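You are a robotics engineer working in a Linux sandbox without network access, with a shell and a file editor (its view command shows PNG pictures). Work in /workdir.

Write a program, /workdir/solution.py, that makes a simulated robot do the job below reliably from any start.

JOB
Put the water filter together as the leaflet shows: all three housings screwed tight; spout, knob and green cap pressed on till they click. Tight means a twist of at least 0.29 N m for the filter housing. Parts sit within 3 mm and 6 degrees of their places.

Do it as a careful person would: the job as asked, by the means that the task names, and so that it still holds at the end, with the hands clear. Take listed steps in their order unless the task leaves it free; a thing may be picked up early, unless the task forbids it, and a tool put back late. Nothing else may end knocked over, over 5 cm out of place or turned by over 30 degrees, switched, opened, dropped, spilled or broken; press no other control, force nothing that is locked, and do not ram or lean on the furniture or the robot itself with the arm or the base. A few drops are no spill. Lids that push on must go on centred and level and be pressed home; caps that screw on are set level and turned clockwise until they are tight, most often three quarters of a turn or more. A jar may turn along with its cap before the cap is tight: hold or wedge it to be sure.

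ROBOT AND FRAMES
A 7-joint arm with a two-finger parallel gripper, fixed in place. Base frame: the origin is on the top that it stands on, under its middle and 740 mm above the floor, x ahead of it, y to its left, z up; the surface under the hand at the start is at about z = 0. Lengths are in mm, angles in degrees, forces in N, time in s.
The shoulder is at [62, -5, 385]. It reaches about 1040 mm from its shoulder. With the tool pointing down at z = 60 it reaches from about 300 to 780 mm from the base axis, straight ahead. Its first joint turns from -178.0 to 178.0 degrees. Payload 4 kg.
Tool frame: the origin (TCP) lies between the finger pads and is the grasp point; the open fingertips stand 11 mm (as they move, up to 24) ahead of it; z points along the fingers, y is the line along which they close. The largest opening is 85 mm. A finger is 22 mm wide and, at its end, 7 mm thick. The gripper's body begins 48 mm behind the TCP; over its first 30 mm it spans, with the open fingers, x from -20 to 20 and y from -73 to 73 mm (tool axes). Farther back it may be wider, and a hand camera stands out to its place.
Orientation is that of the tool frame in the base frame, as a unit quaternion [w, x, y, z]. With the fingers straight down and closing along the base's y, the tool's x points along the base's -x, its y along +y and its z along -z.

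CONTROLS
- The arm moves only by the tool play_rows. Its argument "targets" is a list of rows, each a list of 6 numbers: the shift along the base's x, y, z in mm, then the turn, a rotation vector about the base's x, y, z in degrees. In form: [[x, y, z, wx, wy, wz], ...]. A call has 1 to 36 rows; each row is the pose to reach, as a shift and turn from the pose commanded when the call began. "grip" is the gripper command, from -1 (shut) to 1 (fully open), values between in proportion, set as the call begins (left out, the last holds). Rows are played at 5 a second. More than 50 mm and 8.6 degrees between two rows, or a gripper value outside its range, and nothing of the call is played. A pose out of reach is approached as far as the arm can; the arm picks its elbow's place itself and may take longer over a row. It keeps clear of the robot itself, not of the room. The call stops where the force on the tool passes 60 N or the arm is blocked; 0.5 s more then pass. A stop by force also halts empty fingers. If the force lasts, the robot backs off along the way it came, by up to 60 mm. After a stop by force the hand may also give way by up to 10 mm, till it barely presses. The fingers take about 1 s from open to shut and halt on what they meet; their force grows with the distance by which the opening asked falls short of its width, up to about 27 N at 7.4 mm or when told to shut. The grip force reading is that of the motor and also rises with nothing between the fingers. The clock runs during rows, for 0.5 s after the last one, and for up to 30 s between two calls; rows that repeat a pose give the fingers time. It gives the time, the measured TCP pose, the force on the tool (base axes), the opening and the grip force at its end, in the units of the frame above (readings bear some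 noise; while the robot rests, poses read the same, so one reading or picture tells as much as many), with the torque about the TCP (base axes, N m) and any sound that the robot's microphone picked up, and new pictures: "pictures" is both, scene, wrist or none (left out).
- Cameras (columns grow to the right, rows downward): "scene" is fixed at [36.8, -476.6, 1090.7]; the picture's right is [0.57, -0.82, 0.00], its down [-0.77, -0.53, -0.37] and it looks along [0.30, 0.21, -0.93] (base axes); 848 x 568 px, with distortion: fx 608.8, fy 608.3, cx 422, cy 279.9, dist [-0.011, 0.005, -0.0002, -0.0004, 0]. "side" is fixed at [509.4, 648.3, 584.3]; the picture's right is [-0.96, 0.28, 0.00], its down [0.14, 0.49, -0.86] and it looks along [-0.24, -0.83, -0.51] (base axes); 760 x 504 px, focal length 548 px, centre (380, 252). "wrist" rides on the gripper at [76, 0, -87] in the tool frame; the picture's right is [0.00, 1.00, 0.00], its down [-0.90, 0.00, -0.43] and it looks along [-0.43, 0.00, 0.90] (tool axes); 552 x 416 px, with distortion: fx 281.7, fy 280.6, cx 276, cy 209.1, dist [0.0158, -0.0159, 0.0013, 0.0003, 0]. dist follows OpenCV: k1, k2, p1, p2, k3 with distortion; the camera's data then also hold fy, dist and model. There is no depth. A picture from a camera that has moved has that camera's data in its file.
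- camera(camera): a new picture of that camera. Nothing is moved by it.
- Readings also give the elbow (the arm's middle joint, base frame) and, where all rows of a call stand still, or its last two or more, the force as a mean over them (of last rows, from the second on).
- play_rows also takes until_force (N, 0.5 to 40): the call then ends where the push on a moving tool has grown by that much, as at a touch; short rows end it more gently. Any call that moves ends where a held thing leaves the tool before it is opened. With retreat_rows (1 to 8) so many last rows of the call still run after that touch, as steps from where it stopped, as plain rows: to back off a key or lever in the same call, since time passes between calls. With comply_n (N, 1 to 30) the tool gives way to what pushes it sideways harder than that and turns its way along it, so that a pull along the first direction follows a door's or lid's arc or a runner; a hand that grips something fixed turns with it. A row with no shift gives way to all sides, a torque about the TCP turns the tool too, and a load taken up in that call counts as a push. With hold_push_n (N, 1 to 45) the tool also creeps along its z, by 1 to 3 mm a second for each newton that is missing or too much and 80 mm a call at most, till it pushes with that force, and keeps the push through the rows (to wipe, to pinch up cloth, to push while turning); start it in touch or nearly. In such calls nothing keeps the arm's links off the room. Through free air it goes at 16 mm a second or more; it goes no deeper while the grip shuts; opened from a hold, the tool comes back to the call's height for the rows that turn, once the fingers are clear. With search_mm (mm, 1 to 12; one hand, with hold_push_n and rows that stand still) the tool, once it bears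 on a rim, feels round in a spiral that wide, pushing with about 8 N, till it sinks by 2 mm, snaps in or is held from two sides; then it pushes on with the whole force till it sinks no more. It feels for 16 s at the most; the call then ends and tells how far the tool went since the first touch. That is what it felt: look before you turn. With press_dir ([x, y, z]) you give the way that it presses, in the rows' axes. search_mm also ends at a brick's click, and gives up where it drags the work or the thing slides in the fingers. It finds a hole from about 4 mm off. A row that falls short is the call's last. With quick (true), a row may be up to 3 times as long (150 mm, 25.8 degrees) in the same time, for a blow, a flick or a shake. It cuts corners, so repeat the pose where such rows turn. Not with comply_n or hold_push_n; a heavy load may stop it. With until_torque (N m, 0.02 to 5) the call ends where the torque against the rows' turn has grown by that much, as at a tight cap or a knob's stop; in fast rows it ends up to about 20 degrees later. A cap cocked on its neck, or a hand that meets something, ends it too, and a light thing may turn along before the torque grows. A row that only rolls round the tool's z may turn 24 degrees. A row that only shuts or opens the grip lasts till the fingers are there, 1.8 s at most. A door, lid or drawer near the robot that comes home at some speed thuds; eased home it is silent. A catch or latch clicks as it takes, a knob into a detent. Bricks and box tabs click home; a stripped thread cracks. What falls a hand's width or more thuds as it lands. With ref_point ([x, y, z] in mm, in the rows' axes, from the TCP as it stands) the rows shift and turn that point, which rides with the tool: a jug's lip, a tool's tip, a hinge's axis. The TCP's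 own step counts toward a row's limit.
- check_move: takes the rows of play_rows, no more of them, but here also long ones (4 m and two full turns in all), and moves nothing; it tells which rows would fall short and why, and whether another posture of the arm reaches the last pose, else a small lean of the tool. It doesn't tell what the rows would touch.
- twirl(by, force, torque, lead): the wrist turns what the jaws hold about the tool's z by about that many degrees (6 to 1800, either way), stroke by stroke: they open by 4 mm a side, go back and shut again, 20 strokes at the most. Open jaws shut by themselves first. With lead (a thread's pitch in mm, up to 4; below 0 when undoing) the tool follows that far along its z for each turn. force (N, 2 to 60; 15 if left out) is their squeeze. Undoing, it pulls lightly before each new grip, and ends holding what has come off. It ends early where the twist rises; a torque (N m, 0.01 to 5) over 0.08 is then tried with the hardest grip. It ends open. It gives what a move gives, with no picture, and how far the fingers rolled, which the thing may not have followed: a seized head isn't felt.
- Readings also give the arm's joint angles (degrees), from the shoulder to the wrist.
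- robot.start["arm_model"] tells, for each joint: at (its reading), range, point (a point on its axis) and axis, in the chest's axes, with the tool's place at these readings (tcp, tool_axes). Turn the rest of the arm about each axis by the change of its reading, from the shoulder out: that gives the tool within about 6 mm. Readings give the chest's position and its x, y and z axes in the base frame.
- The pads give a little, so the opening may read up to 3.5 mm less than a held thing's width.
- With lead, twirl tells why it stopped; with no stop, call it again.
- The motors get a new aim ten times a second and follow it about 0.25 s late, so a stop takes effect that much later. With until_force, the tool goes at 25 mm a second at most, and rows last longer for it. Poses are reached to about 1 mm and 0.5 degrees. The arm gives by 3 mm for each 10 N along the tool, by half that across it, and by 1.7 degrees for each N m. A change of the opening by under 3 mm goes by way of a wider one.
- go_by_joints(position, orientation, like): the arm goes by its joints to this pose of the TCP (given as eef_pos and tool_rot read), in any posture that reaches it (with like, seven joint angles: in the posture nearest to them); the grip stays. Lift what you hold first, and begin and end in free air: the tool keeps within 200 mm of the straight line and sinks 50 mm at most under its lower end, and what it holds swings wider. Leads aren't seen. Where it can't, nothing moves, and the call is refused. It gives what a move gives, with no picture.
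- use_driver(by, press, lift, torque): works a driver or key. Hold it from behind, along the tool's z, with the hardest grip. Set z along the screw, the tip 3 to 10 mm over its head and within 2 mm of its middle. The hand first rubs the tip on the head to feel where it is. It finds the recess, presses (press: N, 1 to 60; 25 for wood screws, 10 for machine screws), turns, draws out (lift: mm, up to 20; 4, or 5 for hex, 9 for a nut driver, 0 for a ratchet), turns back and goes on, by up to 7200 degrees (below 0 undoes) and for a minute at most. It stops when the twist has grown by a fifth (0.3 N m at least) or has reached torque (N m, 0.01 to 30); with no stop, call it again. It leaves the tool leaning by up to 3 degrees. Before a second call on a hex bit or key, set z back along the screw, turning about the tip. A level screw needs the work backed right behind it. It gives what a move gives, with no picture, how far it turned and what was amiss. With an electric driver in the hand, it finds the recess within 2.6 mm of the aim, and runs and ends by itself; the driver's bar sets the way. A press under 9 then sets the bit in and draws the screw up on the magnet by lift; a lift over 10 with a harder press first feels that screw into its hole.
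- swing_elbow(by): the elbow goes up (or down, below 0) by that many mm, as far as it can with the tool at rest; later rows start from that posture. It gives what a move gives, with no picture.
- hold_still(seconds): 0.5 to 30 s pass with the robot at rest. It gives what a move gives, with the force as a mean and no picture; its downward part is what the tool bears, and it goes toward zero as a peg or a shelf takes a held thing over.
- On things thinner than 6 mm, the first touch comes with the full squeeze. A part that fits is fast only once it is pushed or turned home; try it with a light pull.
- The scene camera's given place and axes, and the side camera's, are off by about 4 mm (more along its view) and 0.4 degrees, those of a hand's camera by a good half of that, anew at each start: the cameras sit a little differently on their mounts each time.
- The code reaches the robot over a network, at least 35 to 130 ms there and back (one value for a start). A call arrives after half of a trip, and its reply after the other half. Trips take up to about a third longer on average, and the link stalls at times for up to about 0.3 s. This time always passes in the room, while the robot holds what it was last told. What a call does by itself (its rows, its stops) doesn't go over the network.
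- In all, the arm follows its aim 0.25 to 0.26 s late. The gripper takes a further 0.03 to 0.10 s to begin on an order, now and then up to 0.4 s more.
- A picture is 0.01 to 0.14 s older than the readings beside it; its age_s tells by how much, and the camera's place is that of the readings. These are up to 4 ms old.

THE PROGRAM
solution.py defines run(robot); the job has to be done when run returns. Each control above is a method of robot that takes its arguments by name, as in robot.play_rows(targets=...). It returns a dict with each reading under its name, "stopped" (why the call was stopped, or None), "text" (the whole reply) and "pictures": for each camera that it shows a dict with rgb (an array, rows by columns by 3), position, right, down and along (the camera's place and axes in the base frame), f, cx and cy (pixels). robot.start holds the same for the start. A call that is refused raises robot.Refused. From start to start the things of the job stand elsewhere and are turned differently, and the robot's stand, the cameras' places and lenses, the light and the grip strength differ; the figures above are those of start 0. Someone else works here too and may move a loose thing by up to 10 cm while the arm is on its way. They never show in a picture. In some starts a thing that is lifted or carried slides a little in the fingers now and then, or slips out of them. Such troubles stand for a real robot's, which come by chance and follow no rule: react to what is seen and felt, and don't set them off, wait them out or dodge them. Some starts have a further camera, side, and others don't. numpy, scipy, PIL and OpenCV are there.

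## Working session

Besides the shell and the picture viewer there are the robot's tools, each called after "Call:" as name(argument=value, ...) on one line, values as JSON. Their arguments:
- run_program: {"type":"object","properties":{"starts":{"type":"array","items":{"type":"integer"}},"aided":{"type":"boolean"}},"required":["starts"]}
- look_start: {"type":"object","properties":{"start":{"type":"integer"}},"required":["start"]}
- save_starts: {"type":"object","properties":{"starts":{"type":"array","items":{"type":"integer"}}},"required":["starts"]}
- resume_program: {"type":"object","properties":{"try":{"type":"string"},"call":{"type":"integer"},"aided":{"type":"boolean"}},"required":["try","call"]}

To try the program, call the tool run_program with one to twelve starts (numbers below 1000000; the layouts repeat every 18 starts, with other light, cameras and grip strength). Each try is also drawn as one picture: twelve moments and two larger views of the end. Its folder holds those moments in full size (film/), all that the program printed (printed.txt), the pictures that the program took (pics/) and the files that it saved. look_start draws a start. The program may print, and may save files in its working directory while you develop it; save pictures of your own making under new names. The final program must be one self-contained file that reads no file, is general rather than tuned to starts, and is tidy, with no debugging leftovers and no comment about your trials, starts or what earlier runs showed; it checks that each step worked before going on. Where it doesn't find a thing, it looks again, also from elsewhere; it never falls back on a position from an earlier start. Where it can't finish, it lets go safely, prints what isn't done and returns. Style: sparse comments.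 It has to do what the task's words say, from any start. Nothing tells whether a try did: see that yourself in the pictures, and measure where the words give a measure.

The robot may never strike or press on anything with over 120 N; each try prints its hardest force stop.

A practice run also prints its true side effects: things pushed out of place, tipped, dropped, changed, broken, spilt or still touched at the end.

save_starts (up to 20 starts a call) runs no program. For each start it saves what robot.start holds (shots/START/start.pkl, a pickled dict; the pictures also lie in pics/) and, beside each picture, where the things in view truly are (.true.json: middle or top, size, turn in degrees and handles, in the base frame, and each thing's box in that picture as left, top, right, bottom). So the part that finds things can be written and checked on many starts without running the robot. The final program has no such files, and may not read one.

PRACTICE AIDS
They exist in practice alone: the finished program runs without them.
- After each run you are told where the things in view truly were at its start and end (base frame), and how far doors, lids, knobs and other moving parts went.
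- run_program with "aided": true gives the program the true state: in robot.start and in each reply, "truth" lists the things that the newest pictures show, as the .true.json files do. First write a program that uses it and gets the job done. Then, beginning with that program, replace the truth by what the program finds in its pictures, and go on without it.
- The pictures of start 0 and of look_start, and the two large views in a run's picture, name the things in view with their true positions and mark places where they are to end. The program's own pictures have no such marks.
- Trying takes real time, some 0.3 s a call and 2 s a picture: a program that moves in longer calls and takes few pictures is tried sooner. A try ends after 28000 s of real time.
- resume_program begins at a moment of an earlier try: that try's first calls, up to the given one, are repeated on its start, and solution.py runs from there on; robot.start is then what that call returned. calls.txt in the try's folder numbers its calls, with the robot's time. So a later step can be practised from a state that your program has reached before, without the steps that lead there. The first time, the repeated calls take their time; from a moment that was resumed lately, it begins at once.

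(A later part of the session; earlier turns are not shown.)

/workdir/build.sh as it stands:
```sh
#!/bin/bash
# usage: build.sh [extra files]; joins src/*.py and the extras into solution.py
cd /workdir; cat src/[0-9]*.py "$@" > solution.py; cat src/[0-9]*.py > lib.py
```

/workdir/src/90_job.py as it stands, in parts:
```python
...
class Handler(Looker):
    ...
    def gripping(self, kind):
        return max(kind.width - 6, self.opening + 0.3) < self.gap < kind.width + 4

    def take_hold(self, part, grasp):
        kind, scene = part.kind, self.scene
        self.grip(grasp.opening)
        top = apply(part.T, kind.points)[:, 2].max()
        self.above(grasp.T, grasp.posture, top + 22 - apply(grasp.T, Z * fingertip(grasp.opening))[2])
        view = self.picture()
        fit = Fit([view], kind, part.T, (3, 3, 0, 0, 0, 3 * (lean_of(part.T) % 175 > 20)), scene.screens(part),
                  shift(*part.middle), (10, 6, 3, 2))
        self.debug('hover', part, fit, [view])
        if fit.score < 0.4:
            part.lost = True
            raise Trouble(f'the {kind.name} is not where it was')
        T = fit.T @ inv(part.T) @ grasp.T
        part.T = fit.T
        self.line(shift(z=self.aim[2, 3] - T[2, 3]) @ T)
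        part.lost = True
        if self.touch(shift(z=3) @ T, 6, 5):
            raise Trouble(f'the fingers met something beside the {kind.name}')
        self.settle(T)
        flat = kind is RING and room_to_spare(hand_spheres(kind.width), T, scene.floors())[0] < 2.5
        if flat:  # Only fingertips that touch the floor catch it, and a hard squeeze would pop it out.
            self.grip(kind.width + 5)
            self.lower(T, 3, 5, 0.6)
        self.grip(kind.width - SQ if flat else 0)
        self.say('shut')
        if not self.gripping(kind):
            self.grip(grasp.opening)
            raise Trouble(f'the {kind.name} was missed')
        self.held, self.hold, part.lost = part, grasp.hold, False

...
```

```bash
cd /workdir && cat src/60_parts.py src/70_scene.py
```

```text
# ---------------------------------------------------------------- the parts

def drum(radius, low, high, rounding=1.0):
    edge = rounding * np.array([(0, 1), (0.3, 0.3), (1, 0)])
    return np.vstack([circle(radius - inset, z, 36) for inset, depth in edge for z in (low + depth, high - depth)])


def rounded_box(length, width, radius, levels):
    """Points round a box with round corners; levels are pairs of a height and an inset."""
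    rims = [apply(turn(Z, 7.5), circle(radius - inset, z, 24)) for z, inset in levels]
    return np.vstack([rim + np.sign(rim) * [length / 2 - radius, width / 2 - radius, 0] for rim in rims])


def grey(u, v):
    return ramp(np.hypot(u, v), 0.3, 0.18)


def blue(u, v, w):
    return ramp(v - u, 0.25, 0.45)


class Kind(Shape):
    """A kind of part, in a frame at its foot.

    drums: radius, foot and top of the cylinders that it fills; mark: a point that shows its colour when it stands;
    falls: the leans at which it can rest after a fall; grips: a height on its axis, how far the fingertips pass it
    and, for a grip with the corner of the pads, how far that point is from their middle.
    """

    def __init__(self, name, pieces, colour, drums, mark, falls, grips, depth=4.0):
        super().__init__(pieces, [post(HERE, r - 2, low + 1.5, high - 4) for r, low, high in drums], depth, colour)
        self.name, self.mark, self.falls, self.grips = name, np.array(mark, float), falls, grips
        self.blocks = [post(HERE, *size) for size in drums]
        self.radius, self.height = max(size[0] for size in drums), max(size[2] for size in drums)
        self.width, self.doubt, self.leans = 2 * self.radius, 0.15, (0,)
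        self.points = np.vstack([circle(r, z, 12) for r, low, high in drums
                                 for z in np.linspace(low, high, int((high - low) / 20) + 2)])


def cartridge(name, channel, colour):
    return Kind(f'{name} cartridge',
                [Hull(drum(18, 0, 90.2, 0.5), channel), Disc((0, 0, 90.2), 6.6, DARK), Disc((0, 0, 0), 6.6, DARK, -1)],
                colour, [(17.5, 0, 92)], (12, 0, 92), (0, 90), [(70, 10), (58, 8), (80, 8), (34, 8), (12, 8)])


CAP = Kind('vent cap', [Hull(drum(8.4, 0, 14.8), GREEN)], lambda u, v, w: ramp(-u - v, 0.3, 0.55),
           [(9, 0, 14.5)], (0, 0, 8), (0, 90), [(9, 5), (9.5, 3), (9.5, 1), (5, 3), (8, 4, 6)], 3.5)
KNOB = Kind('knob', [Hull(drum(13, 0.5, 18), ANY), Disc((0, 0, 18), 12.3, ANY), Disc((0, 0, 0), 12.6, ANY, -1)],
            lambda u, v, w: grey(u, v), [(13, 0, 20)], (0, 0, 11), (0, 90),
            [(11, 7), (12, 4), (14, 2), (7, 4), (10, 4, 6)])
RING = Kind('ring', [Tube(circle(26.4, 2), 2, RED)], lambda u, v, w: ramp(u + v, 0.12, 0.3),
            [(29, 0, 4)], (27, 0, 2), (0,), [(2, 4), (2, 1.5), (2, 1.5, 8.5)], 2.0)
RING.cores = []
SEDIMENT = cartridge('sediment', ANY, lambda u, v, w: grey(u, v) * ramp(w, -0.6, -0.3))
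CARBON = cartridge('carbon', DARK, lambda u, v, w: grey(u / 1.5, v / 1.5) * ramp(w, -0.4, -0.7))
MINERAL = cartridge('mineral', ORANGE, lambda u, v, w: ramp(u - v, 0.7, 0.95))
CARTRIDGES = (SEDIMENT, CARBON, MINERAL)
STOPPER = Kind('stopper', [Hull(drum(12.5, 6, 16.1, 1.5), BLUE), Hull(drum(5.7, 0, 6.5), BLUE)], blue,
               [(13, 6.5, 16.5), (5.7, 0, 8)], (0, 0, 11.5), (0, 41, 90, 180),
               [(11.5, 3.5), (12.5, 2), (13, 0.5), (11, 3.5, 7)])
STOPPER.leans = (0, 41)
HOUSING = Kind('housing', [Hull(drum(28.4, 98, 116.2, 1.4), BLUE), Hull(drum(28.6, 0, 21.5), BLUE)], blue,
               [(29, 0, 119)], (0, 0, 112), (0, 90, 180), [(110, 11), (88, 11), (12, 11)], 2.5)
HOUSING.cores = [post(HERE, 27, 99.5, 114.5)]

SPOUT_LINE = np.array([(0, 0, z) for z in np.arange(34, 105, 2.5)]
                      + [(30 - 30 * np.cos(a), 0, 105 + 30 * np.sin(a)) for a in np.linspace(0, np.pi, 36)]
                      + [(60, 0, z) for z in np.arange(102.5, 90, -2.5)])
SPOUT = Kind('spout', [Tube(SPOUT_LINE, 5.1, ANY), Hull(drum(10.5, 0, 30), ANY)], None,
             [(10.5, 0, 30), (5.5, 30, 112)], (0, 0, 15), (90, -90), [(102, 10), (78, 3), (58, 4), (44, 4)], 3.0)
SPOUT.blocks += [Solid(HERE, (0, -5.5, 105), (65, 5.5, 141)), post(shift(60), 6, 88, 110)]
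SPOUT.cores += [Solid(shift(*point), (-3, -3, -3), (3, 3, 3)) for point in SPOUT_LINE[32::3]]
SPOUT.points = np.vstack([SPOUT.points, SPOUT_LINE[28::5]])
SPOUT.height, SPOUT.width = 141, 10.5
SEDIMENT.doubt = KNOB.doubt = SPOUT.doubt = 0.35

NECKS = [(-108, 14), (-22, 14), (64, 14)]
DECK = 40.0
NECK = Kind('neck', [Disc((0, 0, 12.2), 20.4, DARK)], None, [(25.5, 0, 12)], (0, 0, 12), (0,), [(9, 5), (9, 2.5)])
NECK.cores = []
BASE = Shape([Hull(rounded_box(310, 130, 7.5, [(0, 5), (2.2, 2.2), (7.5, 0), (32.5, 0), (35.4, 0.6), (37.8, 2.2),
                                               (39.4, 4.6), (40, 7.4)]), PALE)]
             + [Disc((*neck, 52), 20.4, DARK) for neck in NECKS], depth=5.0)
BASE_BLOCKS = [Solid(HERE, (-155, -65, 0), (155, 65, DECK)), Solid(HERE, (-114, 60, 10), (-102, 85, 30)),
               post(shift(126, 30), 5, DECK, 58), post(shift(122, -36), 3, DECK, 50),
               post(shift(-65, -44), 5, DECK, 49),
               *(post(shift(*neck), *size) for neck in NECKS for size in ((24.5, DECK, 52), (5.5, DECK, 58)))]

TRAY = Shape([Hull(rounded_box(311.5, 251.5, 18, [(0, 12), (10, 0), (12, 1)]), PALE)], depth=5.0)
TRAY_FLOOR = Solid(HERE, (-150, -120, 0), (150, 120, 4))
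TRAY_RIMS = [Solid(turn(Z, yaw), (x - 8, -y, 0), (x, y, 13))
             for yaw, x, y in ((0, 156, 126), (180, 156, 126), (90, 126, 156), (270, 126, 156))]
RAILS = [Solid(HERE, (x - 2.5, -113, 0), (x + 2.5, 113, 12)) for x in (-116.5, -92.5)]
RACK = shift(-104.5)


# ---------------------------------------------------------------- finding things

class Part:
    """A part: lost while it is not where it was thought to be, upset once it may lie in any way."""

    def __init__(self, kind, T, lost=False):
        self.kind, self.T, self.seat = kind, T, None
        self.lost, self.upset, self.turned = lost, False, 0

    @property
    def middle(self):
        return apply(self.T, Z * self.kind.height / 2)

    @property
    def leans(self):
        return self.kind.falls if self.upset else self.kind.leans

    def solids(self):
        return [block.at(self.T) for block in self.kind.blocks]


def grid(xs, ys, step, z=0.0):
    x, y = np.meshgrid(np.arange(*xs, step), np.arange(*ys, step))
    return np.stack([x, y, np.full(x.shape, float(z))], -1)


def row_of_three(view, plane, channel, radius, others, spacing, solids=()):
    """The middle of the best row of three circles that stand out from the other radii, its y along the row."""
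    step = np.linalg.norm(plane[0, 1] - plane[0, 0])
    rgb = view.sample(view.project(plane))
    image = contrast(rgb, channel) / (rgb.mean(-1) + 15)
    distance = np.linalg.norm(grid((-40, 40.1), (-40, 40.1), step), axis=-1)
    bands = [np.float32(np.abs(distance - r) < 2) for r in (radius, *others)]
    means = [cv2.filter2D(image, -1, band / band.sum()) for band in bands]
    response = (means[0] - np.max(means[1:], 0)) * view.sees(plane, solids)
    near = cv2.dilate(response, np.ones((3, 3)))
    rows, columns = np.nonzero((response == cv2.dilate(response, np.ones((15, 15)))) & (response > 0.03))
    if not len(rows):
        return 0.0, HERE
    ways = np.round(circle(spacing / step, 0, 360)[:180]).astype(int)
    score = np.min([near[np.clip(rows[:, None] + s * ways[:, 1], 0, len(near) - 1),
                         np.clip(columns[:, None] + s * ways[:, 0], 0, near.shape[1] - 1)] for s in (-1, 0, 1)], 0)
    k = score.max(1).argmax()
    way = ways[score[k] >= score[k].max() - 0.01]
    way = (way * np.sign(way @ way[0])[:, None]).mean(0)
    along = way[0] * (plane[0, 1] - plane[0, 0]) + way[1] * (plane[1, 0] - plane[0, 0])
    return score[k].max(), shift(*plane[rows[k], columns[k], :2]) @ turn(Z, heading(along) - 90)


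def grounded(kind, T, point):
    """A part turned like T, with that point of it over the origin and its lowest one at height 0."""
    return shift(*-apply(T, point)[:2], -apply(T, kind.points)[:, 2].min()) @ T


def resting(kind, lean):
    """The poses in which a part can rest at that lean, and the point over the origin that shows its colour."""
    mark = kind.mark if lean == 0 else kind.pieces[0].cloud.mean(0)
    period = 180 if kind in (CAP, *CARTRIDGES) else 360
    yaws = [0] if lean % 180 == 0 else np.arange(0, period, min(15, 600 / kind.height))
    poses = [grounded(kind, turn(Z, yaw) @ turn(X, lean), mark) for yaw in yaws]
    if kind is RING:
        poses = [shift(z=height) @ poses[0] for height in (4, 0, 8)]
    return poses, apply(poses[0], mark)


def flipped(kind, T):
    return T @ shift(z=kind.pieces[0].cloud[:, 2].max()) @ turn(X, 180)


def hollowness(T, views):
    """How much darker the middle of a small part's foot looks than its rim."""
    middle, rim = apply(T, circle(1.5, 0, 4)), apply(T, circle(7.2, 0, 16))
    facing = [view for view in views if unit(view.eye - T[:3, 3]) @ T[:3, 2] < -0.3 and view.sees(middle).all()]
    return max((1 - view.sample(view.project(middle)).mean() / np.median(view.sample(view.project(rim)).mean(1))
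                for view in facing), default=0.42)


def sweep(views, shape, poses, spots, solids, count, size=30):
    """The best few places among the poses, shifted to each of the spots."""
    cells, found = {}, []
    for spot, key in zip(spots, (spots - spots.min(0, initial=1e3)) // size):
        cells.setdefault(tuple(key), []).append(spot)
    for cell in map(np.array, cells.values()):
        middle = cell.mean(0)
        near = [view for view in views if view.sees(apply(shift(*middle) @ poses[0], shape.pieces[0].cloud[::7])).any()]
        for T in poses:
            scores = likeness(near, shape, shift(*middle) @ T, cell - middle, solids)
            found.append((scores.max(), shift(*cell[scores.argmax()]) @ T))
    return sorted(found, key=lambda entry: -entry[0])[:count]


class Scene:
    """What is known of the counter."""

    def __init__(self, room):
        self.room, self.trays, self.parts = room, [], []
        self.base = self.stand = None

    def floors(self):
        return [TRAY_FLOOR.at(T) for T in self.trays] + [furniture(self.room)['counter']]

    def fixtures(self, but=None):
        solids = [solid for name, solid in furniture(self.room).items() if name != 'counter']
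        solids += [rim.at(T) for T in self.trays for rim in TRAY_RIMS]
        solids += [rail.at(T) for T in self.trays[:1] for rail in RAILS]
        solids += [] if self.stand is None else [post(self.stand, 5.5, 0, 22)]
        return solids + ([] if self.base is None or but is BASE else [block.at(self.base) for block in BASE_BLOCKS])

    def others(self, but):
        return [part for part in self.parts if part is not but and not part.lost]

    def neighbours(self, part):
        """The loose parts close to this one, the nearest first."""
        loose = sorted(self.others(part), key=lambda other: np.linalg.norm(other.middle - part.middle))
        return [other for other in loose if not other.seat and np.linalg.norm(other.middle - part.middle) < 160]

    def solids(self, but=None):
        return self.fixtures(but) + [solid for part in self.others(but) for solid in part.solids()]

    def screens(self, but=None):
        """What may hide a part."""
        return ROBOT_BODY + self.fixtures(but) + [solid for part in self.others(but) if part.kind is not RING
                                                  for solid in part.solids()]

    def move_base(self, T):
        for part in self.parts:
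            if part.seat:
                part.T = T @ inv(self.base) @ part.T
        self.base = T

    def on_floor(self, spots):
        spots = spots * [1, 1, 0]
        for floor in self.floors()[:-1] + ([] if self.base is None else [BASE_BLOCKS[0].at(self.base)]):
            spots[floor.distance(spots + Z) < 0, 2] = 2 * floor.half[2]
        return spots

    def counter(self, step):
        return self.on_floor(apply(self.room, grid((-330, 470), (-1010, 360), step).reshape(-1, 3)))

    def around(self, point, reach, step):
        spots = grid((-reach, reach + 0.1), (-reach, reach + 0.1), step).reshape(-1, 3)
        return self.on_floor(point + spots[np.linalg.norm(spots, axis=1) <= reach])

    def crowding(self, spots, part, foot):
        """How cramped each of the spots is for a part, and how awkward its distance from the robot's foot."""
        cost = 0.5 * np.maximum(np.abs(np.linalg.norm((spots - foot)[:, :2], axis=1) - 450) - 70, 0)
        for height, room, weight in ((10, 85, 2), (220, 240, 0.5)):
            least = np.min([solid.distance(spots + height * Z) for solid in self.solids(part) + ROBOT_BODY], 0)
            cost += weight * np.maximum(room - least, 0)
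        return cost

    def free_spot(self, part, foot, away=None):
        """A roomy place near the part, if need be away from another."""
        spots = self.on_floor(apply(self.room, grid((-120, 230), (-850, 100), 15).reshape(-1, 3)))
        cost = self.crowding(spots, part, foot) + 0.1 * np.linalg.norm(spots - part.middle, axis=1)
        if away:
            cost += 0.6 * np.maximum(200 - np.linalg.norm(spots - away.middle, axis=1), 0)
        return spots[cost.argmin()]

    def spout_stand(self):
        """Where the spout is kept, on a peg in the second tray."""
        flip = 180 * (self.trays[1][:3, 0] @ self.room[:3, 0] < 0)
        return self.trays[1] @ turn(Z, flip) @ shift(-20.3, 46.8, 3) @ turn(Z, -90) @ turn(Y, 1.5)

    def has_room(self, part, T):
        points = apply(T, np.vstack([part.kind.points, Z * part.kind.height / 2]))
        return all(solid.distance(points).min() > -4 for solid in self.solids(part)) and all(
            np.linalg.norm(other.middle - points[-1]) > 10 for other in self.others(part))

    def shows(self, part, views):
        """Tells whether the views leave it likely that the part is where it was."""
        fit = Fit(views, part.kind, part.T, (2, 2, 0), self.screens(part), shift(*part.middle))
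        return fit.seen < 0.55 or fit.score > 0.3

    def place_room(self, views):
        fit = Fit(views, TRAY, self.room @ inv(RACK), (10, 10, 0, 0, 0, 4), ROBOT_BODY, reaches=(12, 8, 4, 2))
        if fit.score > 0.5:
            self.room, self.trays[:1] = fit.T @ RACK, [fit.T]
        return fit.score > 0.5

    def judge(self, part, views, T, leeway, reaches=(4, 2.5, 2)):
        """Fits the part from T. The worth of the fit tells how much that is like it."""
        kind, screens = part.kind, self.screens(part)
        fit = Fit(views, kind, T, leeway, screens, shift(*apply(T, Z * kind.height / 2)), reaches)
        fit.worth = fit.score * likeness(views, kind, fit.T, np.zeros((1, 3)), screens)[0]
        return fit

    def candidates(self, part, views, spots):
        """Fits of the likeliest places for a part, the best first."""
        kind, screens, found = part.kind, self.screens(part), []
        for lean in part.leans:
            poses, mark = resting(kind, lean)
            marks = spots + mark
            good = np.ones(len(spots), bool)
            if kind.colour:
                seen = np.array([view.sees(marks) for view in views])
                shown = np.array([kind.colour(*view.tints(view.sample(view.project(marks)))) > 0.5 for view in views])
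                good = (seen & shown).any(0)
                seen = np.array([view.sees(marks[good], screens) for view in views])
                good[good] = (seen & shown[:, good]).sum(0) > (0 if kind is RING else 0.55) * seen.sum(0)
            for solid in self.solids(part) + ROBOT_BODY:
                near = good & (solid.distance(marks) < kind.radius + kind.height)
                if len(poses) == 1:
                    good[near] = solid.distance(spots[near, None] + apply(poses[0], kind.points)).min(1) > -4
                good[near] &= solid.distance(marks[near]) > -4 * (kind is RING)
            found += sweep(views, kind, poses, spots[good], screens, 8)
        fits = [self.judge(part, views, T, (3, 3, 0) if abs(T[2, 2]) > 0.99 and kind is not RING else ANY_WAY)
                for _, T in sorted(found, key=lambda entry: -entry[0])[:12]]
        return sorted((fit for fit in fits if self.has_room(part, fit.T)), key=lambda fit: -fit.worth)

    def propped(self, part, views, T):
        """The best fit near T of a part that may lean against something."""
        kind, reach, pivot = part.kind, 20, shift(z=part.kind.height / 2)
        if kind is SPOUT and lean_of(T) < 45:
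            reach, pivot = 6, HERE
            turns = [turn(Z, yaw) @ turn(Y, lean) for yaw in range(0, 360, 6) for lean in (0, 2.5, 5)]
        elif kind is SPOUT:
            reach, angles = 9, range(-12, 13, 4)
            turns = [T @ turn(X, a) @ turn(Y, b) @ turn(Z, 1.5 * c) for a in angles for b in (-4, 0, 4) for c in angles]
        else:
            step = min(22.5, 1100 / max(kind.height, 3.2 * kind.radius))
            turns = [turn(Z, yaw) @ turn(X, lean) for lean in np.arange(0, 180.1, step)
                     for yaw in np.arange(0, 360, step / (np.sin(np.radians(lean)) + 0.01))]
        poses = [shift(*-R[:3, 3]) @ R @ inv(pivot) for R in turns]
        steps = np.linspace(-reach, reach, 11 if reach > 10 else 5)
        spots = (T @ pivot)[:3, 3] + np.stack(np.meshgrid(steps, steps, steps), -1).reshape(-1, 3)
        found = sweep(views, kind, poses, spots, self.screens(part), 8, 100)
        return max((self.judge(part, views, T, ANY_WAY, (7, 4, 2.5, 2)) for _, T in found), key=lambda fit: fit.worth)


ANY_WAY = (3, 3, 2, 5, 5, 10)


def find_box(views, shape, spots, yaws, screens, flips=(0, 180)):
    """The best fit of a tray or the base with its middle at one of the spots."""
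    places = sweep(views, Shape(shape.pieces[:1], depth=5), [turn(Z, yaw) for yaw in yaws], spots, screens, 3, 100)
    return max((Fit(views, shape, T @ turn(Z, flip), (6, 6, 0, 0, 0, 3), screens) for _, T in places for flip in flips),
               key=lambda fit: fit.score)
```

```bash
cd /workdir && cat src/80_look.py; cat dev/hook.py dev/awk.py dev/ed.py
```

```text
# ---------------------------------------------------------------- looking

CAMERA = shift(75.6, 0, -87.2) @ turn(Y, -25.48) @ turn(Z, 90)
SIGHT = unit(np.array([-0.26, 0, 0.966]))
WANTED = 3 * [HOUSING] + [MINERAL, CARBON] + 3 * [STOPPER] + [CAP, SEDIMENT, KNOB]


class Looker(Mover):
    """Takes the pictures from which the scene is known."""

    def __init__(self, robot):
        super().__init__(robot)
        self.scene = None
        self.mount = HERE
        self.offsets = []
        self.held, self.hold = None, HERE

    def picture(self):
        picture = self.robot.camera(camera='wrist')['pictures']['wrist']
        self.pose = camera_pose(picture) @ inv(CAMERA)
        self.offsets.append(self.reply['eef_pos'] - self.pose[:3, 3])
        self.bias = np.median(self.offsets, 0)
        if self.held:
            self.held.T = self.pose @ self.hold
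        view = View(picture, hand_solids(self.pose, self.gap))
        view.T = view.T @ self.mount
        return view

    def spheres(self):
        load = apply(self.hold, self.held.kind.points) if self.held else np.zeros((0, 3))
        return np.vstack([hand_spheres(self.gap), np.c_[load, np.full((len(load), 2), 3)]])

    def obstacles(self):
        last_seen = [solid for part in self.scene.parts if part.lost for solid in part.solids()]
        return self.scene.solids(self.held) + self.scene.floors() + last_seen

    def go(self, goal, posture):
        self.travel(goal, posture, self.spheres(), self.obstacles())

    def look(self, point, distance, along=-Z, yaw=None):
        """A picture of the point from about that far, as nearly along that way as the arm can take it."""
        turns = np.array([turn(Z, a) @ turn(X, side) @ pointing(0, tilt) for a in range(-180, 180, 15)
                          for tilt in (-30, -15, 0, 15, 30, 45) for side in (0, 20, -20, 35, -35)])
        cost = np.degrees(np.arccos(np.clip(turns[:, :3, :3] @ SIGHT @ unit(along), -1, 1)))
        if yaw is not None:
            cost += np.abs(wrap(heading(-turns[:, :3, 0]) - yaw)) / 3
        solids, spheres = self.obstacles(), self.spheres()
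        screens = [solid for solid in self.scene.screens(self.held) if solid.distance(point) > 12]
        for farther in (1, 1.3, 1.7):
            poses = shift(*point) @ turns @ shift(*-(CAMERA[:3, 3] + SIGHT * distance * farther))
            postures, spare = self.arm.solve(poses)
            good = spare > 0
            good[good] = np.minimum(room_to_spare(spheres, poses[good], solids + ROBOT_BODY),
                                    self.arm.room(postures[good], solids)) > 15
            order = (cost + 0.1 * np.abs(postures - self.joints).max(1)).argsort()
            for k in order[good[order]][:60]:
                eye = apply(poses[k], CAMERA[:3, 3])
                if not any(solid.hides(point + circle(12, 0, 6), eye).any() for solid in screens):
                    with contextlib.suppress(NoWay):
                        self.go(poses[k], postures[k])
                        return [self.picture()]
        return []

    def look_round(self, point, distance, slant, turns=(0, -110), first=None):
        """Pictures of the point from several sides."""
        first = heading(self.aim[:3, 3] - point) if first is None else first
        ways = [apply(turn(Z, first + yaw), (-slant, 0, -1)) for yaw in turns]
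        return [view for way in ways for view in self.look(point, distance, way, heading(way))]

    def find_room(self):
        """Finds the rack of rings, which tells where the trays, the walls and the leaflet are."""
        views = [View(picture) for name, picture in self.robot.start['pictures'].items() if name != 'wrist']
        plane, foot = grid((-500, 900), (-900, 900), 2, 14), self.arm.foot * [1, 1, 0]
        for azimuth in (heading(self.aim[:3, 3] - foot), 20, 55, -20, 85):
            T = shift(*foot) @ turn(Z, azimuth) @ shift(300, 0, 330) @ pointing(90)
            self.swing(T, self.arm.solve(T)[0][0])
            views += [self.picture(), View(self.robot.camera(camera='scene')['pictures']['scene'])]
            score, room = max((row_of_three(view, plane, RED, 27, (19, 35), 81, ROBOT_BODY) for view in views),
                              key=lambda row: row[0])
            if score > 0.15:
                self.scene = Scene(room if apply(inv(room), foot)[0] < 0 else room @ turn(Z, 180))
                return
            views = []
        raise Hopeless('the rings were not found')

    def overview(self, x=110, distance=450):
        room = self.scene.room
        ys = sorted((50, -150, -340, -560, -780), key=lambda y: y * (apply(inv(room), self.aim[:3, 3])[1] < -365 or -1))
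        yaws = heading(room[:3, 1]) + np.array([0, 180])
        return [view for y in ys for view in self.look(apply(room, (x, y, 0)), distance, yaw=min(
            yaws, key=lambda yaw: abs(wrap(yaw - heading(-self.aim[:3, 0])))))]

    def find_furnishings(self, views):
        scene = self.scene
        if not scene.place_room(views):
            return False
        areas = (BASE, (-20, 220), (-440, -240), 90), (TRAY, (20, 190), (-780, -580), 20)
        base, tray = (find_box(views, shape, apply(scene.room, grid(xs, ys, 6).reshape(-1, 3)),
                               heading(scene.room[:3, 0]) + np.arange(-yaw, yaw + 1, 4), scene.screens(BASE))
                      for shape, xs, ys, yaw in areas)
        if base.score < 0.5 or tray.score < 0.4:
            return False
        scene.base, scene.trays[1:] = base.T, [tray.T]
        return True

    def calibrate(self, views):
        """Measures the base from several sides, and with it how the camera sits on the hand."""
        scene, first = self.scene, heading(-self.aim[:3, 0])
        for x, yaw in ((70, 0), (0, 180), (-70, 90), (0, -90)):
            views += self.look(apply(scene.base, (x, 0, DECK)), 270, yaw=first + yaw)
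        fit = Fit(views, BASE, scene.base, (8, 8, 0, 0, 0, 4, 2, 2, 2.5, 0.3, 0.3, 0.3), ROBOT_BODY)
        if fit.score < 0.6:
            raise Hopeless('the base could not be measured')
        scene.base, self.mount = fit.T, self.mount @ fit.mount
        for view in views:
            view.T = view.T @ fit.mount
        scene.place_room(views)
        scene.trays[1] = Fit(views, TRAY, scene.trays[1], (5, 5, 0, 0, 0, 2), scene.screens()).T

    def survey(self):
        self.find_room()
        views = self.overview()
        if not self.find_furnishings(views):
            views += self.overview(30, 400)
            if not self.find_furnishings(views):
                raise Hopeless('the base and the trays were not found')
        self.calibrate(views)
        scene = self.scene
        scene.stand = scene.spout_stand()
        scene.parts = [Part(RING, scene.room @ shift(0, y, 12)) for y in (-81, 0, 81)] + [Part(SPOUT, scene.stand)]
        scene.parts += [Part(kind, scene.trays[kind in (HOUSING, CAP, KNOB)], lost=True) for kind in WANTED]
        for x in (0, 230, None):
            self.gather(views)
            if x is None or not any(part.lost for part in scene.parts):
                return
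            views = views + self.overview(x, 380)

    def gather(self, views):
        """Gives the lost parts the places at which the views show them."""
        scene, fits = self.scene, {}
        for part in [part for part in scene.parts if part.lost]:
            if part.kind not in fits:
                fits[part.kind] = scene.candidates(part, views, scene.counter(3.5))
            for fit in fits[part.kind]:
                if part.lost and fit.worth > part.kind.doubt and scene.has_room(part, fit.T):
                    part.T, part.lost = fit.T, False

    def measure_base(self, x=0.0):
        """Measures the base anew, and looks for it if it has been moved."""
        scene = self.scene
        point = apply(scene.base, (x, 0, DECK))
        views = self.look_round(point, 290, 0.35, (0, 180), heading(scene.base[:3, 1]))
        fit = Fit(views, BASE, scene.base, (5, 5, 0, 0, 0, 3), scene.screens(BASE), reaches=(10, 6, 3, 2))
        self.debug('base', None, fit, views)
        if fit.score < 0.55:
            wide = views + self.look_round(point, 450, 0.2)
            spots = scene.base[:3, 3] + grid((-120, 121), (-120, 121), 6).reshape(-1, 3)
            fit = find_box(wide, BASE, spots, heading(scene.base[:3, 0]) + np.arange(-44, 45, 4), ROBOT_BODY, (0,))
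            if fit.score < 0.4:
                raise Trouble('the base was not found')
            scene.move_base(fit.T)
            views = self.look_round(apply(scene.base, (x, 0, DECK)), 290, 0.35, (0, 180), heading(scene.base[:3, 1]))
            fit = Fit(views, BASE, scene.base, (5, 5, 0, 0, 0, 3), scene.screens(BASE))
        scene.move_base(fit.T)
        return views

    def inspect(self, part, perches=()):
        """Looks closely at how a part lies, on a floor or at one of the perches. Tells whether it is there."""
        kind, scene = part.kind, self.scene
        first = heading(part.T[:3, 0]) + 55 if kind is SPOUT else None
        part.lost = False
        views = self.look_round(part.middle, 175 + 0.5 * kind.height, 0.75, (0, -90, 180, 90), first)
        fit = max((scene.judge(part, views, T, ANY_WAY, (10, 6, 3, 2)) for T in [part.T, *perches]),
                  key=lambda fit: fit.worth)
        if views and kind is not SPOUT:
            spots = scene.around(part.middle, 12 + max(kind.height / 2, kind.mark[0]), 2)
            fit = next((new for new in scene.candidates(part, views, spots) if new.worth > fit.worth - 0.15), fit)
        if views and (kind is SPOUT or part.upset and fit.worth < 0.6):
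            new = scene.propped(part, views, part.T if kind is SPOUT else fit.T)
            if new.worth > max(fit.worth + 0.1 * (kind is not SPOUT), 0.35) and scene.has_room(part, new.T):
                fit = new
        self.debug('inspect', part, fit, views)
        part.lost = fit.worth < kind.doubt
        if not part.lost:
            part.T = self.right_way_up(part, fit.T, views)
        return not part.lost

    def right_way_up(self, part, T, views):
        """Tells the ends of a part apart by the height of its head, by its hole, or else by how it lay before."""
        kind, other = part.kind, flipped(part.kind, T)
        if kind is STOPPER and abs(T[2, 2]) > 0.95:
            head = apply(T, [11 * Z])
            low = (head - self.scene.on_floor(head))[0, 2] < 8
            return T @ shift(z=22) @ turn(X, 180) if low == (T[2, 2] > 0) else T
        if kind in (CAP, KNOB) and part.upset:
            self.say(f'hole {hollowness(T, views):.2f} {hollowness(other, views):.2f}')
            return other if hollowness(other, views) > hollowness(T, views) else T
        return other if kind in CARTRIDGES and T[:3, 2] @ (part.T[:3, 2] + 2 * Z) < 0 else T

    def find_again(self, part):
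        """Looks for a lost part near where it was, then all over the counter."""
        scene, kind = self.scene, part.kind
        last, refuted = part.T, []
        place = part.middle * [1, 1, 0]
        self.measure_base()
        views = self.look_round(place, 340, 0.3, (0, 120))
        for other in scene.others(part):
            self.doubt(other, views)
        for stage, reach in enumerate((130, 200) if kind is SPOUT else (130, 300, None, None)):
            if stage == 1:
                part.upset, refuted = True, []
                views += self.look_round(place, 480, 0.4, (0, 120, 240))
            elif stage:
                views += self.overview(200 * (stage - 2), 420)
            spots = scene.around(place, reach, 3) if reach else scene.counter(3.5)
            for rank, fit in enumerate(scene.candidates(part, views, spots)[:4]):
                toppled = kind in CARTRIDGES and lean_of(fit.T) > 45  # Its foot is then the end that went less far.
                part.T = flipped(kind, fit.T) if toppled and (fit.T - last)[:2, 3] @ fit.T[:2, 2] < -45 else fit.T
                self.debug('again', part, fit, views)
                likely = fit.worth > 0.6 * kind.doubt or rank == 0 and part.upset
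                if likely and all(np.linalg.norm(part.middle - p) > 15 for p in refuted):
                    refuted.append(part.middle)
                    if self.inspect(part):
                        return
        part.T = last
        raise Hopeless(f'the {kind.name} was not found')

    def doubt(self, part, views):
        """Takes a part for lost if the views do not show it, nor, for a fitted one, a closer look."""
        scene = self.scene
        if scene.shows(part, views) or part.seat and scene.shows(part, self.look_round(part.middle, 230, 0.5)):
            return
        self.say(f'DOUBT {part.kind.name}')
        part.lost, part.upset, part.seat = True, part.upset or bool(part.seat), None

    def review(self):
        """Sees that what has been fitted is still on the base."""
        views = self.measure_base()
        for part in self.scene.parts:
            if part.seat:
                self.doubt(part, views)


import json, pickle, time, traceback
np.set_printoptions(suppress=True, linewidth=200)
KEYS = {'vent cap': 'vent', 'ring': 'ring', 'knob': 'knob', 'stopper': 'stopper', 'housing': 'housing', 'spout': 'spout'}
class Spy:
    def __init__(s, robot): s.r = robot; s.truth = robot.start.get('truth'); s.n = 0; s.start = robot.start; s.Refused = robot.Refused
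    def __getattr__(s, name):
        f = getattr(s.r, name)
        def call(**k):
            r = f(**k); s.n += 1
            if r.get('truth'): s.truth = r['truth']
            if r.get('heard') or (r['stopped'] and "row's line" not in r['stopped']): print('   ~', s.n, name, r['stopped'], r.get('heard', ''))
            return r
        return call
class Dev(Fitter):
    records = []
    def picture(s):
        v = super().picture(); v.n = s.robot.n; v.gap = s.gap; v.tool = s.pose; return v
    def advance(s, seat):
        print(seat.kind.name.upper(), s.robot.n, s.reply['clock']); return super().advance(seat)
    def say(s, text):
        print('  ', s.robot.n, s.reply['clock'], text, 'gap', s.gap, 'F', np.round(s.force, 1), 'stop' if s.stopped else '')
    def debug(s, tag, part, fit, views, more=''):
        name = part.kind.name if part else 'base'
        line = f'{tag} {name} {[v.n for v in views]} score {fit.score:.2f} seen {fit.seen:.1f} p {np.round(getattr(fit, "p", np.zeros(6))[:6], 1)} lean {angle_between(fit.T[:3, 2], Z):.0f}'
        if hasattr(fit, 'worth'): line += f' worth {fit.worth:.2f}'
        line += ' ' + more
        t = None
        if part and s.robot.truth:
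            c = apply(fit.T, (27 * (part.kind is SPOUT), 0, part.kind.height / 2))
            ts = [t for t in s.robot.truth if KEYS.get(name, name.split()[0]) in t['name']]
            if ts:
                t = min(ts, key=lambda t: np.linalg.norm(t['centre'] - c)); line += f' err {np.round(c - t["centre"], 1)} true tilt {t["tilt"]}'
        print('  ', line)
        s.records.append(dict(tag=tag, name=name, T=fit.T, prior=s.pose @ s.hold if tag == 'held' else part.T if part else s.scene.base, truth=t, score=fit.score,
                              views=[(v.n, v.T, v.gap, v.tool) for v in views], scene=(s.scene.room, s.scene.trays, s.scene.base, [(p.kind.name, p.T, p is part) for p in s.scene.parts if p is part or not p.lost])))
        pickle.dump(s.records, open('records.pkl', 'wb'))
    def survey(m):
        super().survey()
        print('survey', m.reply['clock'], 'mount', np.round(m.mount[:3, 3], 1), np.round(rotvec(m.mount[:3, :3]), 2), 'bias', np.round(m.bias, 1), 'missing', [p.kind.name for p in m.scene.parts if p.lost])
real_run = run
def run(robot):
    import sys
    global Fitter
    so = sys.stdout; out = sys.stdout = open('log.txt', 'w', buffering=1)
    Fitter = globals().get('Test', Dev); spy = Spy(robot)
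    try:
        real_run(spy)
    except Exception as e:
        traceback.print_exc(file=out); print('FAIL ' + repr(e))
    out.close(); sys.stdout = so
    L = open('log.txt').read().splitlines(); print(L[-1], spy.n, 'calls;', sum('Trying' in l for l in L), 'troubles')

class Test(Dev):
    """turns a stopper over, drags things, then fits cap, knob and one ring, cartridge, stopper"""
    def survey(s):
        super().survey(); sc = s.scene
        get = lambda kind: next(p for p in sc.parts if p.kind is kind)
        def lay(p):
            s.inspect(p); s.move(p, s.beds(p))
        def steps():
            p = get(STOPPER); yield lambda: lay(p)
            yield lambda: s.move(p, s.rests(p, turn(X, 180)))
            yield lambda: s.drag(p)
            yield lambda: s.look_for(p)
            for q in [q for q in sc.parts if q.kind is STOPPER and q is not p]: q.kind = copy.copy(STOPPER)
            for kind in (CAP, KNOB, SEDIMENT):
                p = get(kind); yield lambda: lay(p)
                yield lambda: s.drag(p)
                yield lambda: s.look_for(p)
            p = get(RING); yield lambda: s.move(p, s.rests(p, HERE))
            yield lambda: s.drag(p)
            yield lambda: s.look_for(p)
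            for q in [q for q in sc.parts if q.kind is RING and q is not p]: q.kind = copy.copy(RING)
        for step in steps():
            try: print('STEP', step())
            except Trouble as e:
                print('Trying', e); s.recover()
                for p in sc.parts:
                    if p.lost: s.look_for(p)
        SEATS[:] = [SEATS[k] for k in (0, 1, 2, 5, 8)]
    def elbow_room(s, shifts): return [9]
def sub(f, a, b):
    f='/workdir/'+f; s=open(f).read(); assert s.count(a)==1, (f, s.count(a), a); open(f,'w').write(s.replace(a,b))
def cut(f, a, b, new):
    f='/workdir/'+f; s=open(f).read(); assert s.count(a)==1, (f, s.count(a), a); i=s.index(a); j=s.index(b,i) if b else len(s); open(f,'w').write(s[:i]+new+s[j:])
```

```bash
cd /workdir && python3 - <<'E'
from dev.ed import sub
sub('src/90_job.py','self.opening + 0.3)','self.opening + 0.6)')
sub('src/90_job.py','kind.width - SQ if','kind.width - 2.3 if')
E
./build.sh dev/hook.py dev/awk.py; python3 -m py_compile solution.py; ls runs | tail -3
```

```text
033_start1832
034_start1809
034_start1832
```

Call:
run_program(starts=[1802,1809], aided=true)

```text
start 1802: the program ran to its end; ended at 1667 s after 658 calls; force stops 0; side effects: none; picture: runs/035_start1802/film.png
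truly, at the start (base frame, mm): water filter base middle [322.0, 131.0, 29.0], turned -95.0 degrees; sealing ring middle [219.0, 576.0, 14.0], turned -90.0 degrees; sediment cartridge middle [519.0, 492.0, 46.0], turned -57.0 degrees; cartridge stopper middle [540.0, 420.0, 8.0], turned -16.0 degrees; sealing ring middle [219.0, 495.0, 14.0], turned -90.0 degrees; carbon cartridge middle [404.0, 501.0, 50.0], turned -132.0 degrees; cartridge stopper middle [455.0, 215.0, 8.0], turned 155.0 degrees; sealing ring middle [219.0, 414.0, 14.0], turned -90.0 degrees; mineral cartridge middle [406.0, 589.0, 50.0], turned 123.0 degrees; cartridge stopper middle [70.0, 610.0, 8.0], turned -160.0 degrees; filter housing middle [372.0, -178.0, 64.0], turned 8.0 degrees; filter housing middle [540.0, -116.0, 60.0], turned -126.0 degrees; filter housing middle [383.0, -98.0, 64.0], turned -91.0 degrees; filter spout middle [305.0, -155.0, 74.0], turned -90.0 degrees; flow knob middle [257.0, -175.0, 14.0], turned -123.0 degrees; vent cap middle [252.0, -231.0, 11.0], turned -124.0 degrees
truly, at the end (base frame, mm): water filter base middle [322.0, 131.0, 29.0], turned -95.0 degrees; sealing ring middle [219.0, 576.0, 14.0], turned -90.0 degrees; sediment cartridge middle [337.0, 239.0, 86.0], turned 38.0 degrees; cartridge stopper middle [338.0, 239.0, 133.0], turned -86.0 degrees; sealing ring middle [219.0, 495.0, 14.0], turned -90.0 degrees; carbon cartridge middle [404.0, 501.0, 50.0], turned -132.0 degrees; cartridge stopper middle [455.0, 215.0, 8.0], turned 155.0 degrees; sealing ring middle [337.0, 238.0, 42.0], turned -144.0 degrees; mineral cartridge middle [406.0, 589.0, 50.0], turned 123.0 degrees; cartridge stopper middle [70.0, 610.0, 8.0], turned -160.0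 degrees; filter housing middle [372.0, -178.0, 64.0], turned 8.0 degrees; filter housing middle [540.0, -116.0, 60.0], turned -126.0 degrees; filter housing middle [383.0, -98.0, 64.0], turned -91.0 degrees; filter spout middle [305.0, -156.0, 73.0], turned -90.0 degrees; flow knob middle [266.0, 14.0, 51.0], turned 84.0 degrees; vent cap middle [275.0, 201.0, 47.0], turned -5.0 degrees
The water filter is put together. 653 calls; 0 troubles

start 1809: the program ran to its end; ended at 2862 s after 1091 calls; force stops 0; side effects: none; picture: runs/035_start1809/film.png
truly, at the start (base frame, mm): water filter base middle [310.0, -31.0, 29.0], turned 58.0 degrees; sealing ring middle [219.0, 376.0, 14.0], turned -90.0 degrees; sediment cartridge middle [596.0, 335.0, 46.0], turned -51.0 degrees; cartridge stopper middle [382.0, 186.0, 12.0], turned -18.0 degrees; sealing ring middle [219.0, 295.0, 14.0], turned -90.0 degrees; carbon cartridge middle [368.0, 339.0, 50.0], turned -13.0 degrees; cartridge stopper middle [445.0, 204.0, 12.0], turned -57.0 degrees; sealing ring middle [219.0, 214.0, 14.0], turned -90.0 degrees; mineral cartridge middle [294.0, 326.0, 50.0], turned 98.0 degrees; cartridge stopper middle [443.0, 372.0, 12.0], turned 94.0 degrees; filter housing middle [422.0, -277.0, 64.0], turned -102.0 degrees; filter housing middle [214.0, -297.0, 64.0], turned 57.0 degrees; filter housing middle [358.0, -373.0, 64.0], turned 94.0 degrees; filter spout middle [300.0, -330.0, 74.0], turned -90.0 degrees; flow knob middle [247.0, -373.0, 14.0], turned -139.0 degrees; vent cap middle [74.0, -254.0, 7.0], turned -47.0 degrees
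truly, at the end (base frame, mm): water filter base middle [310.0, -30.0, 29.0], turned 59.0 degrees; sealing ring middle [354.0, 256.0, 6.0], turned -101.0 degrees; sediment cartridge middle [249.0, -120.0, 86.0], turned 110.0 degrees; cartridge stopper middle [250.0, -120.0, 133.0], turned 104.0 degrees; sealing ring middle [219.0, 295.0, 14.0], turned -90.0 degrees; carbon cartridge middle [368.0, 339.0, 50.0], turned -13.0 degrees; cartridge stopper middle [445.0, 204.0, 12.0], turned -57.0 degrees; sealing ring middle [250.0, -119.0, 42.0], turned -169.0 degrees; mineral cartridge middle [293.0, 325.0, 50.0], turned 104.0 degrees; cartridge stopper middle [443.0, 372.0, 12.0], turned 94.0 degrees; filter housing middle [422.0, -277.0, 64.0], turned -102.0 degrees; filter housing middle [214.0, -297.0, 64.0], turned 57.0 degrees; filter housing middle [358.0, -373.0, 64.0], turned 94.0 degrees; filter spout middle [300.0, -330.0, 74.0], turned -90.0 degrees; flow knob middle [412.0, 50.0, 51.0], turned -29.0 degrees; vent cap middle [322.0, -114.0, 47.0], turned 86.0 degrees
The water filter is put together. 1082 calls; 10 troubles
```

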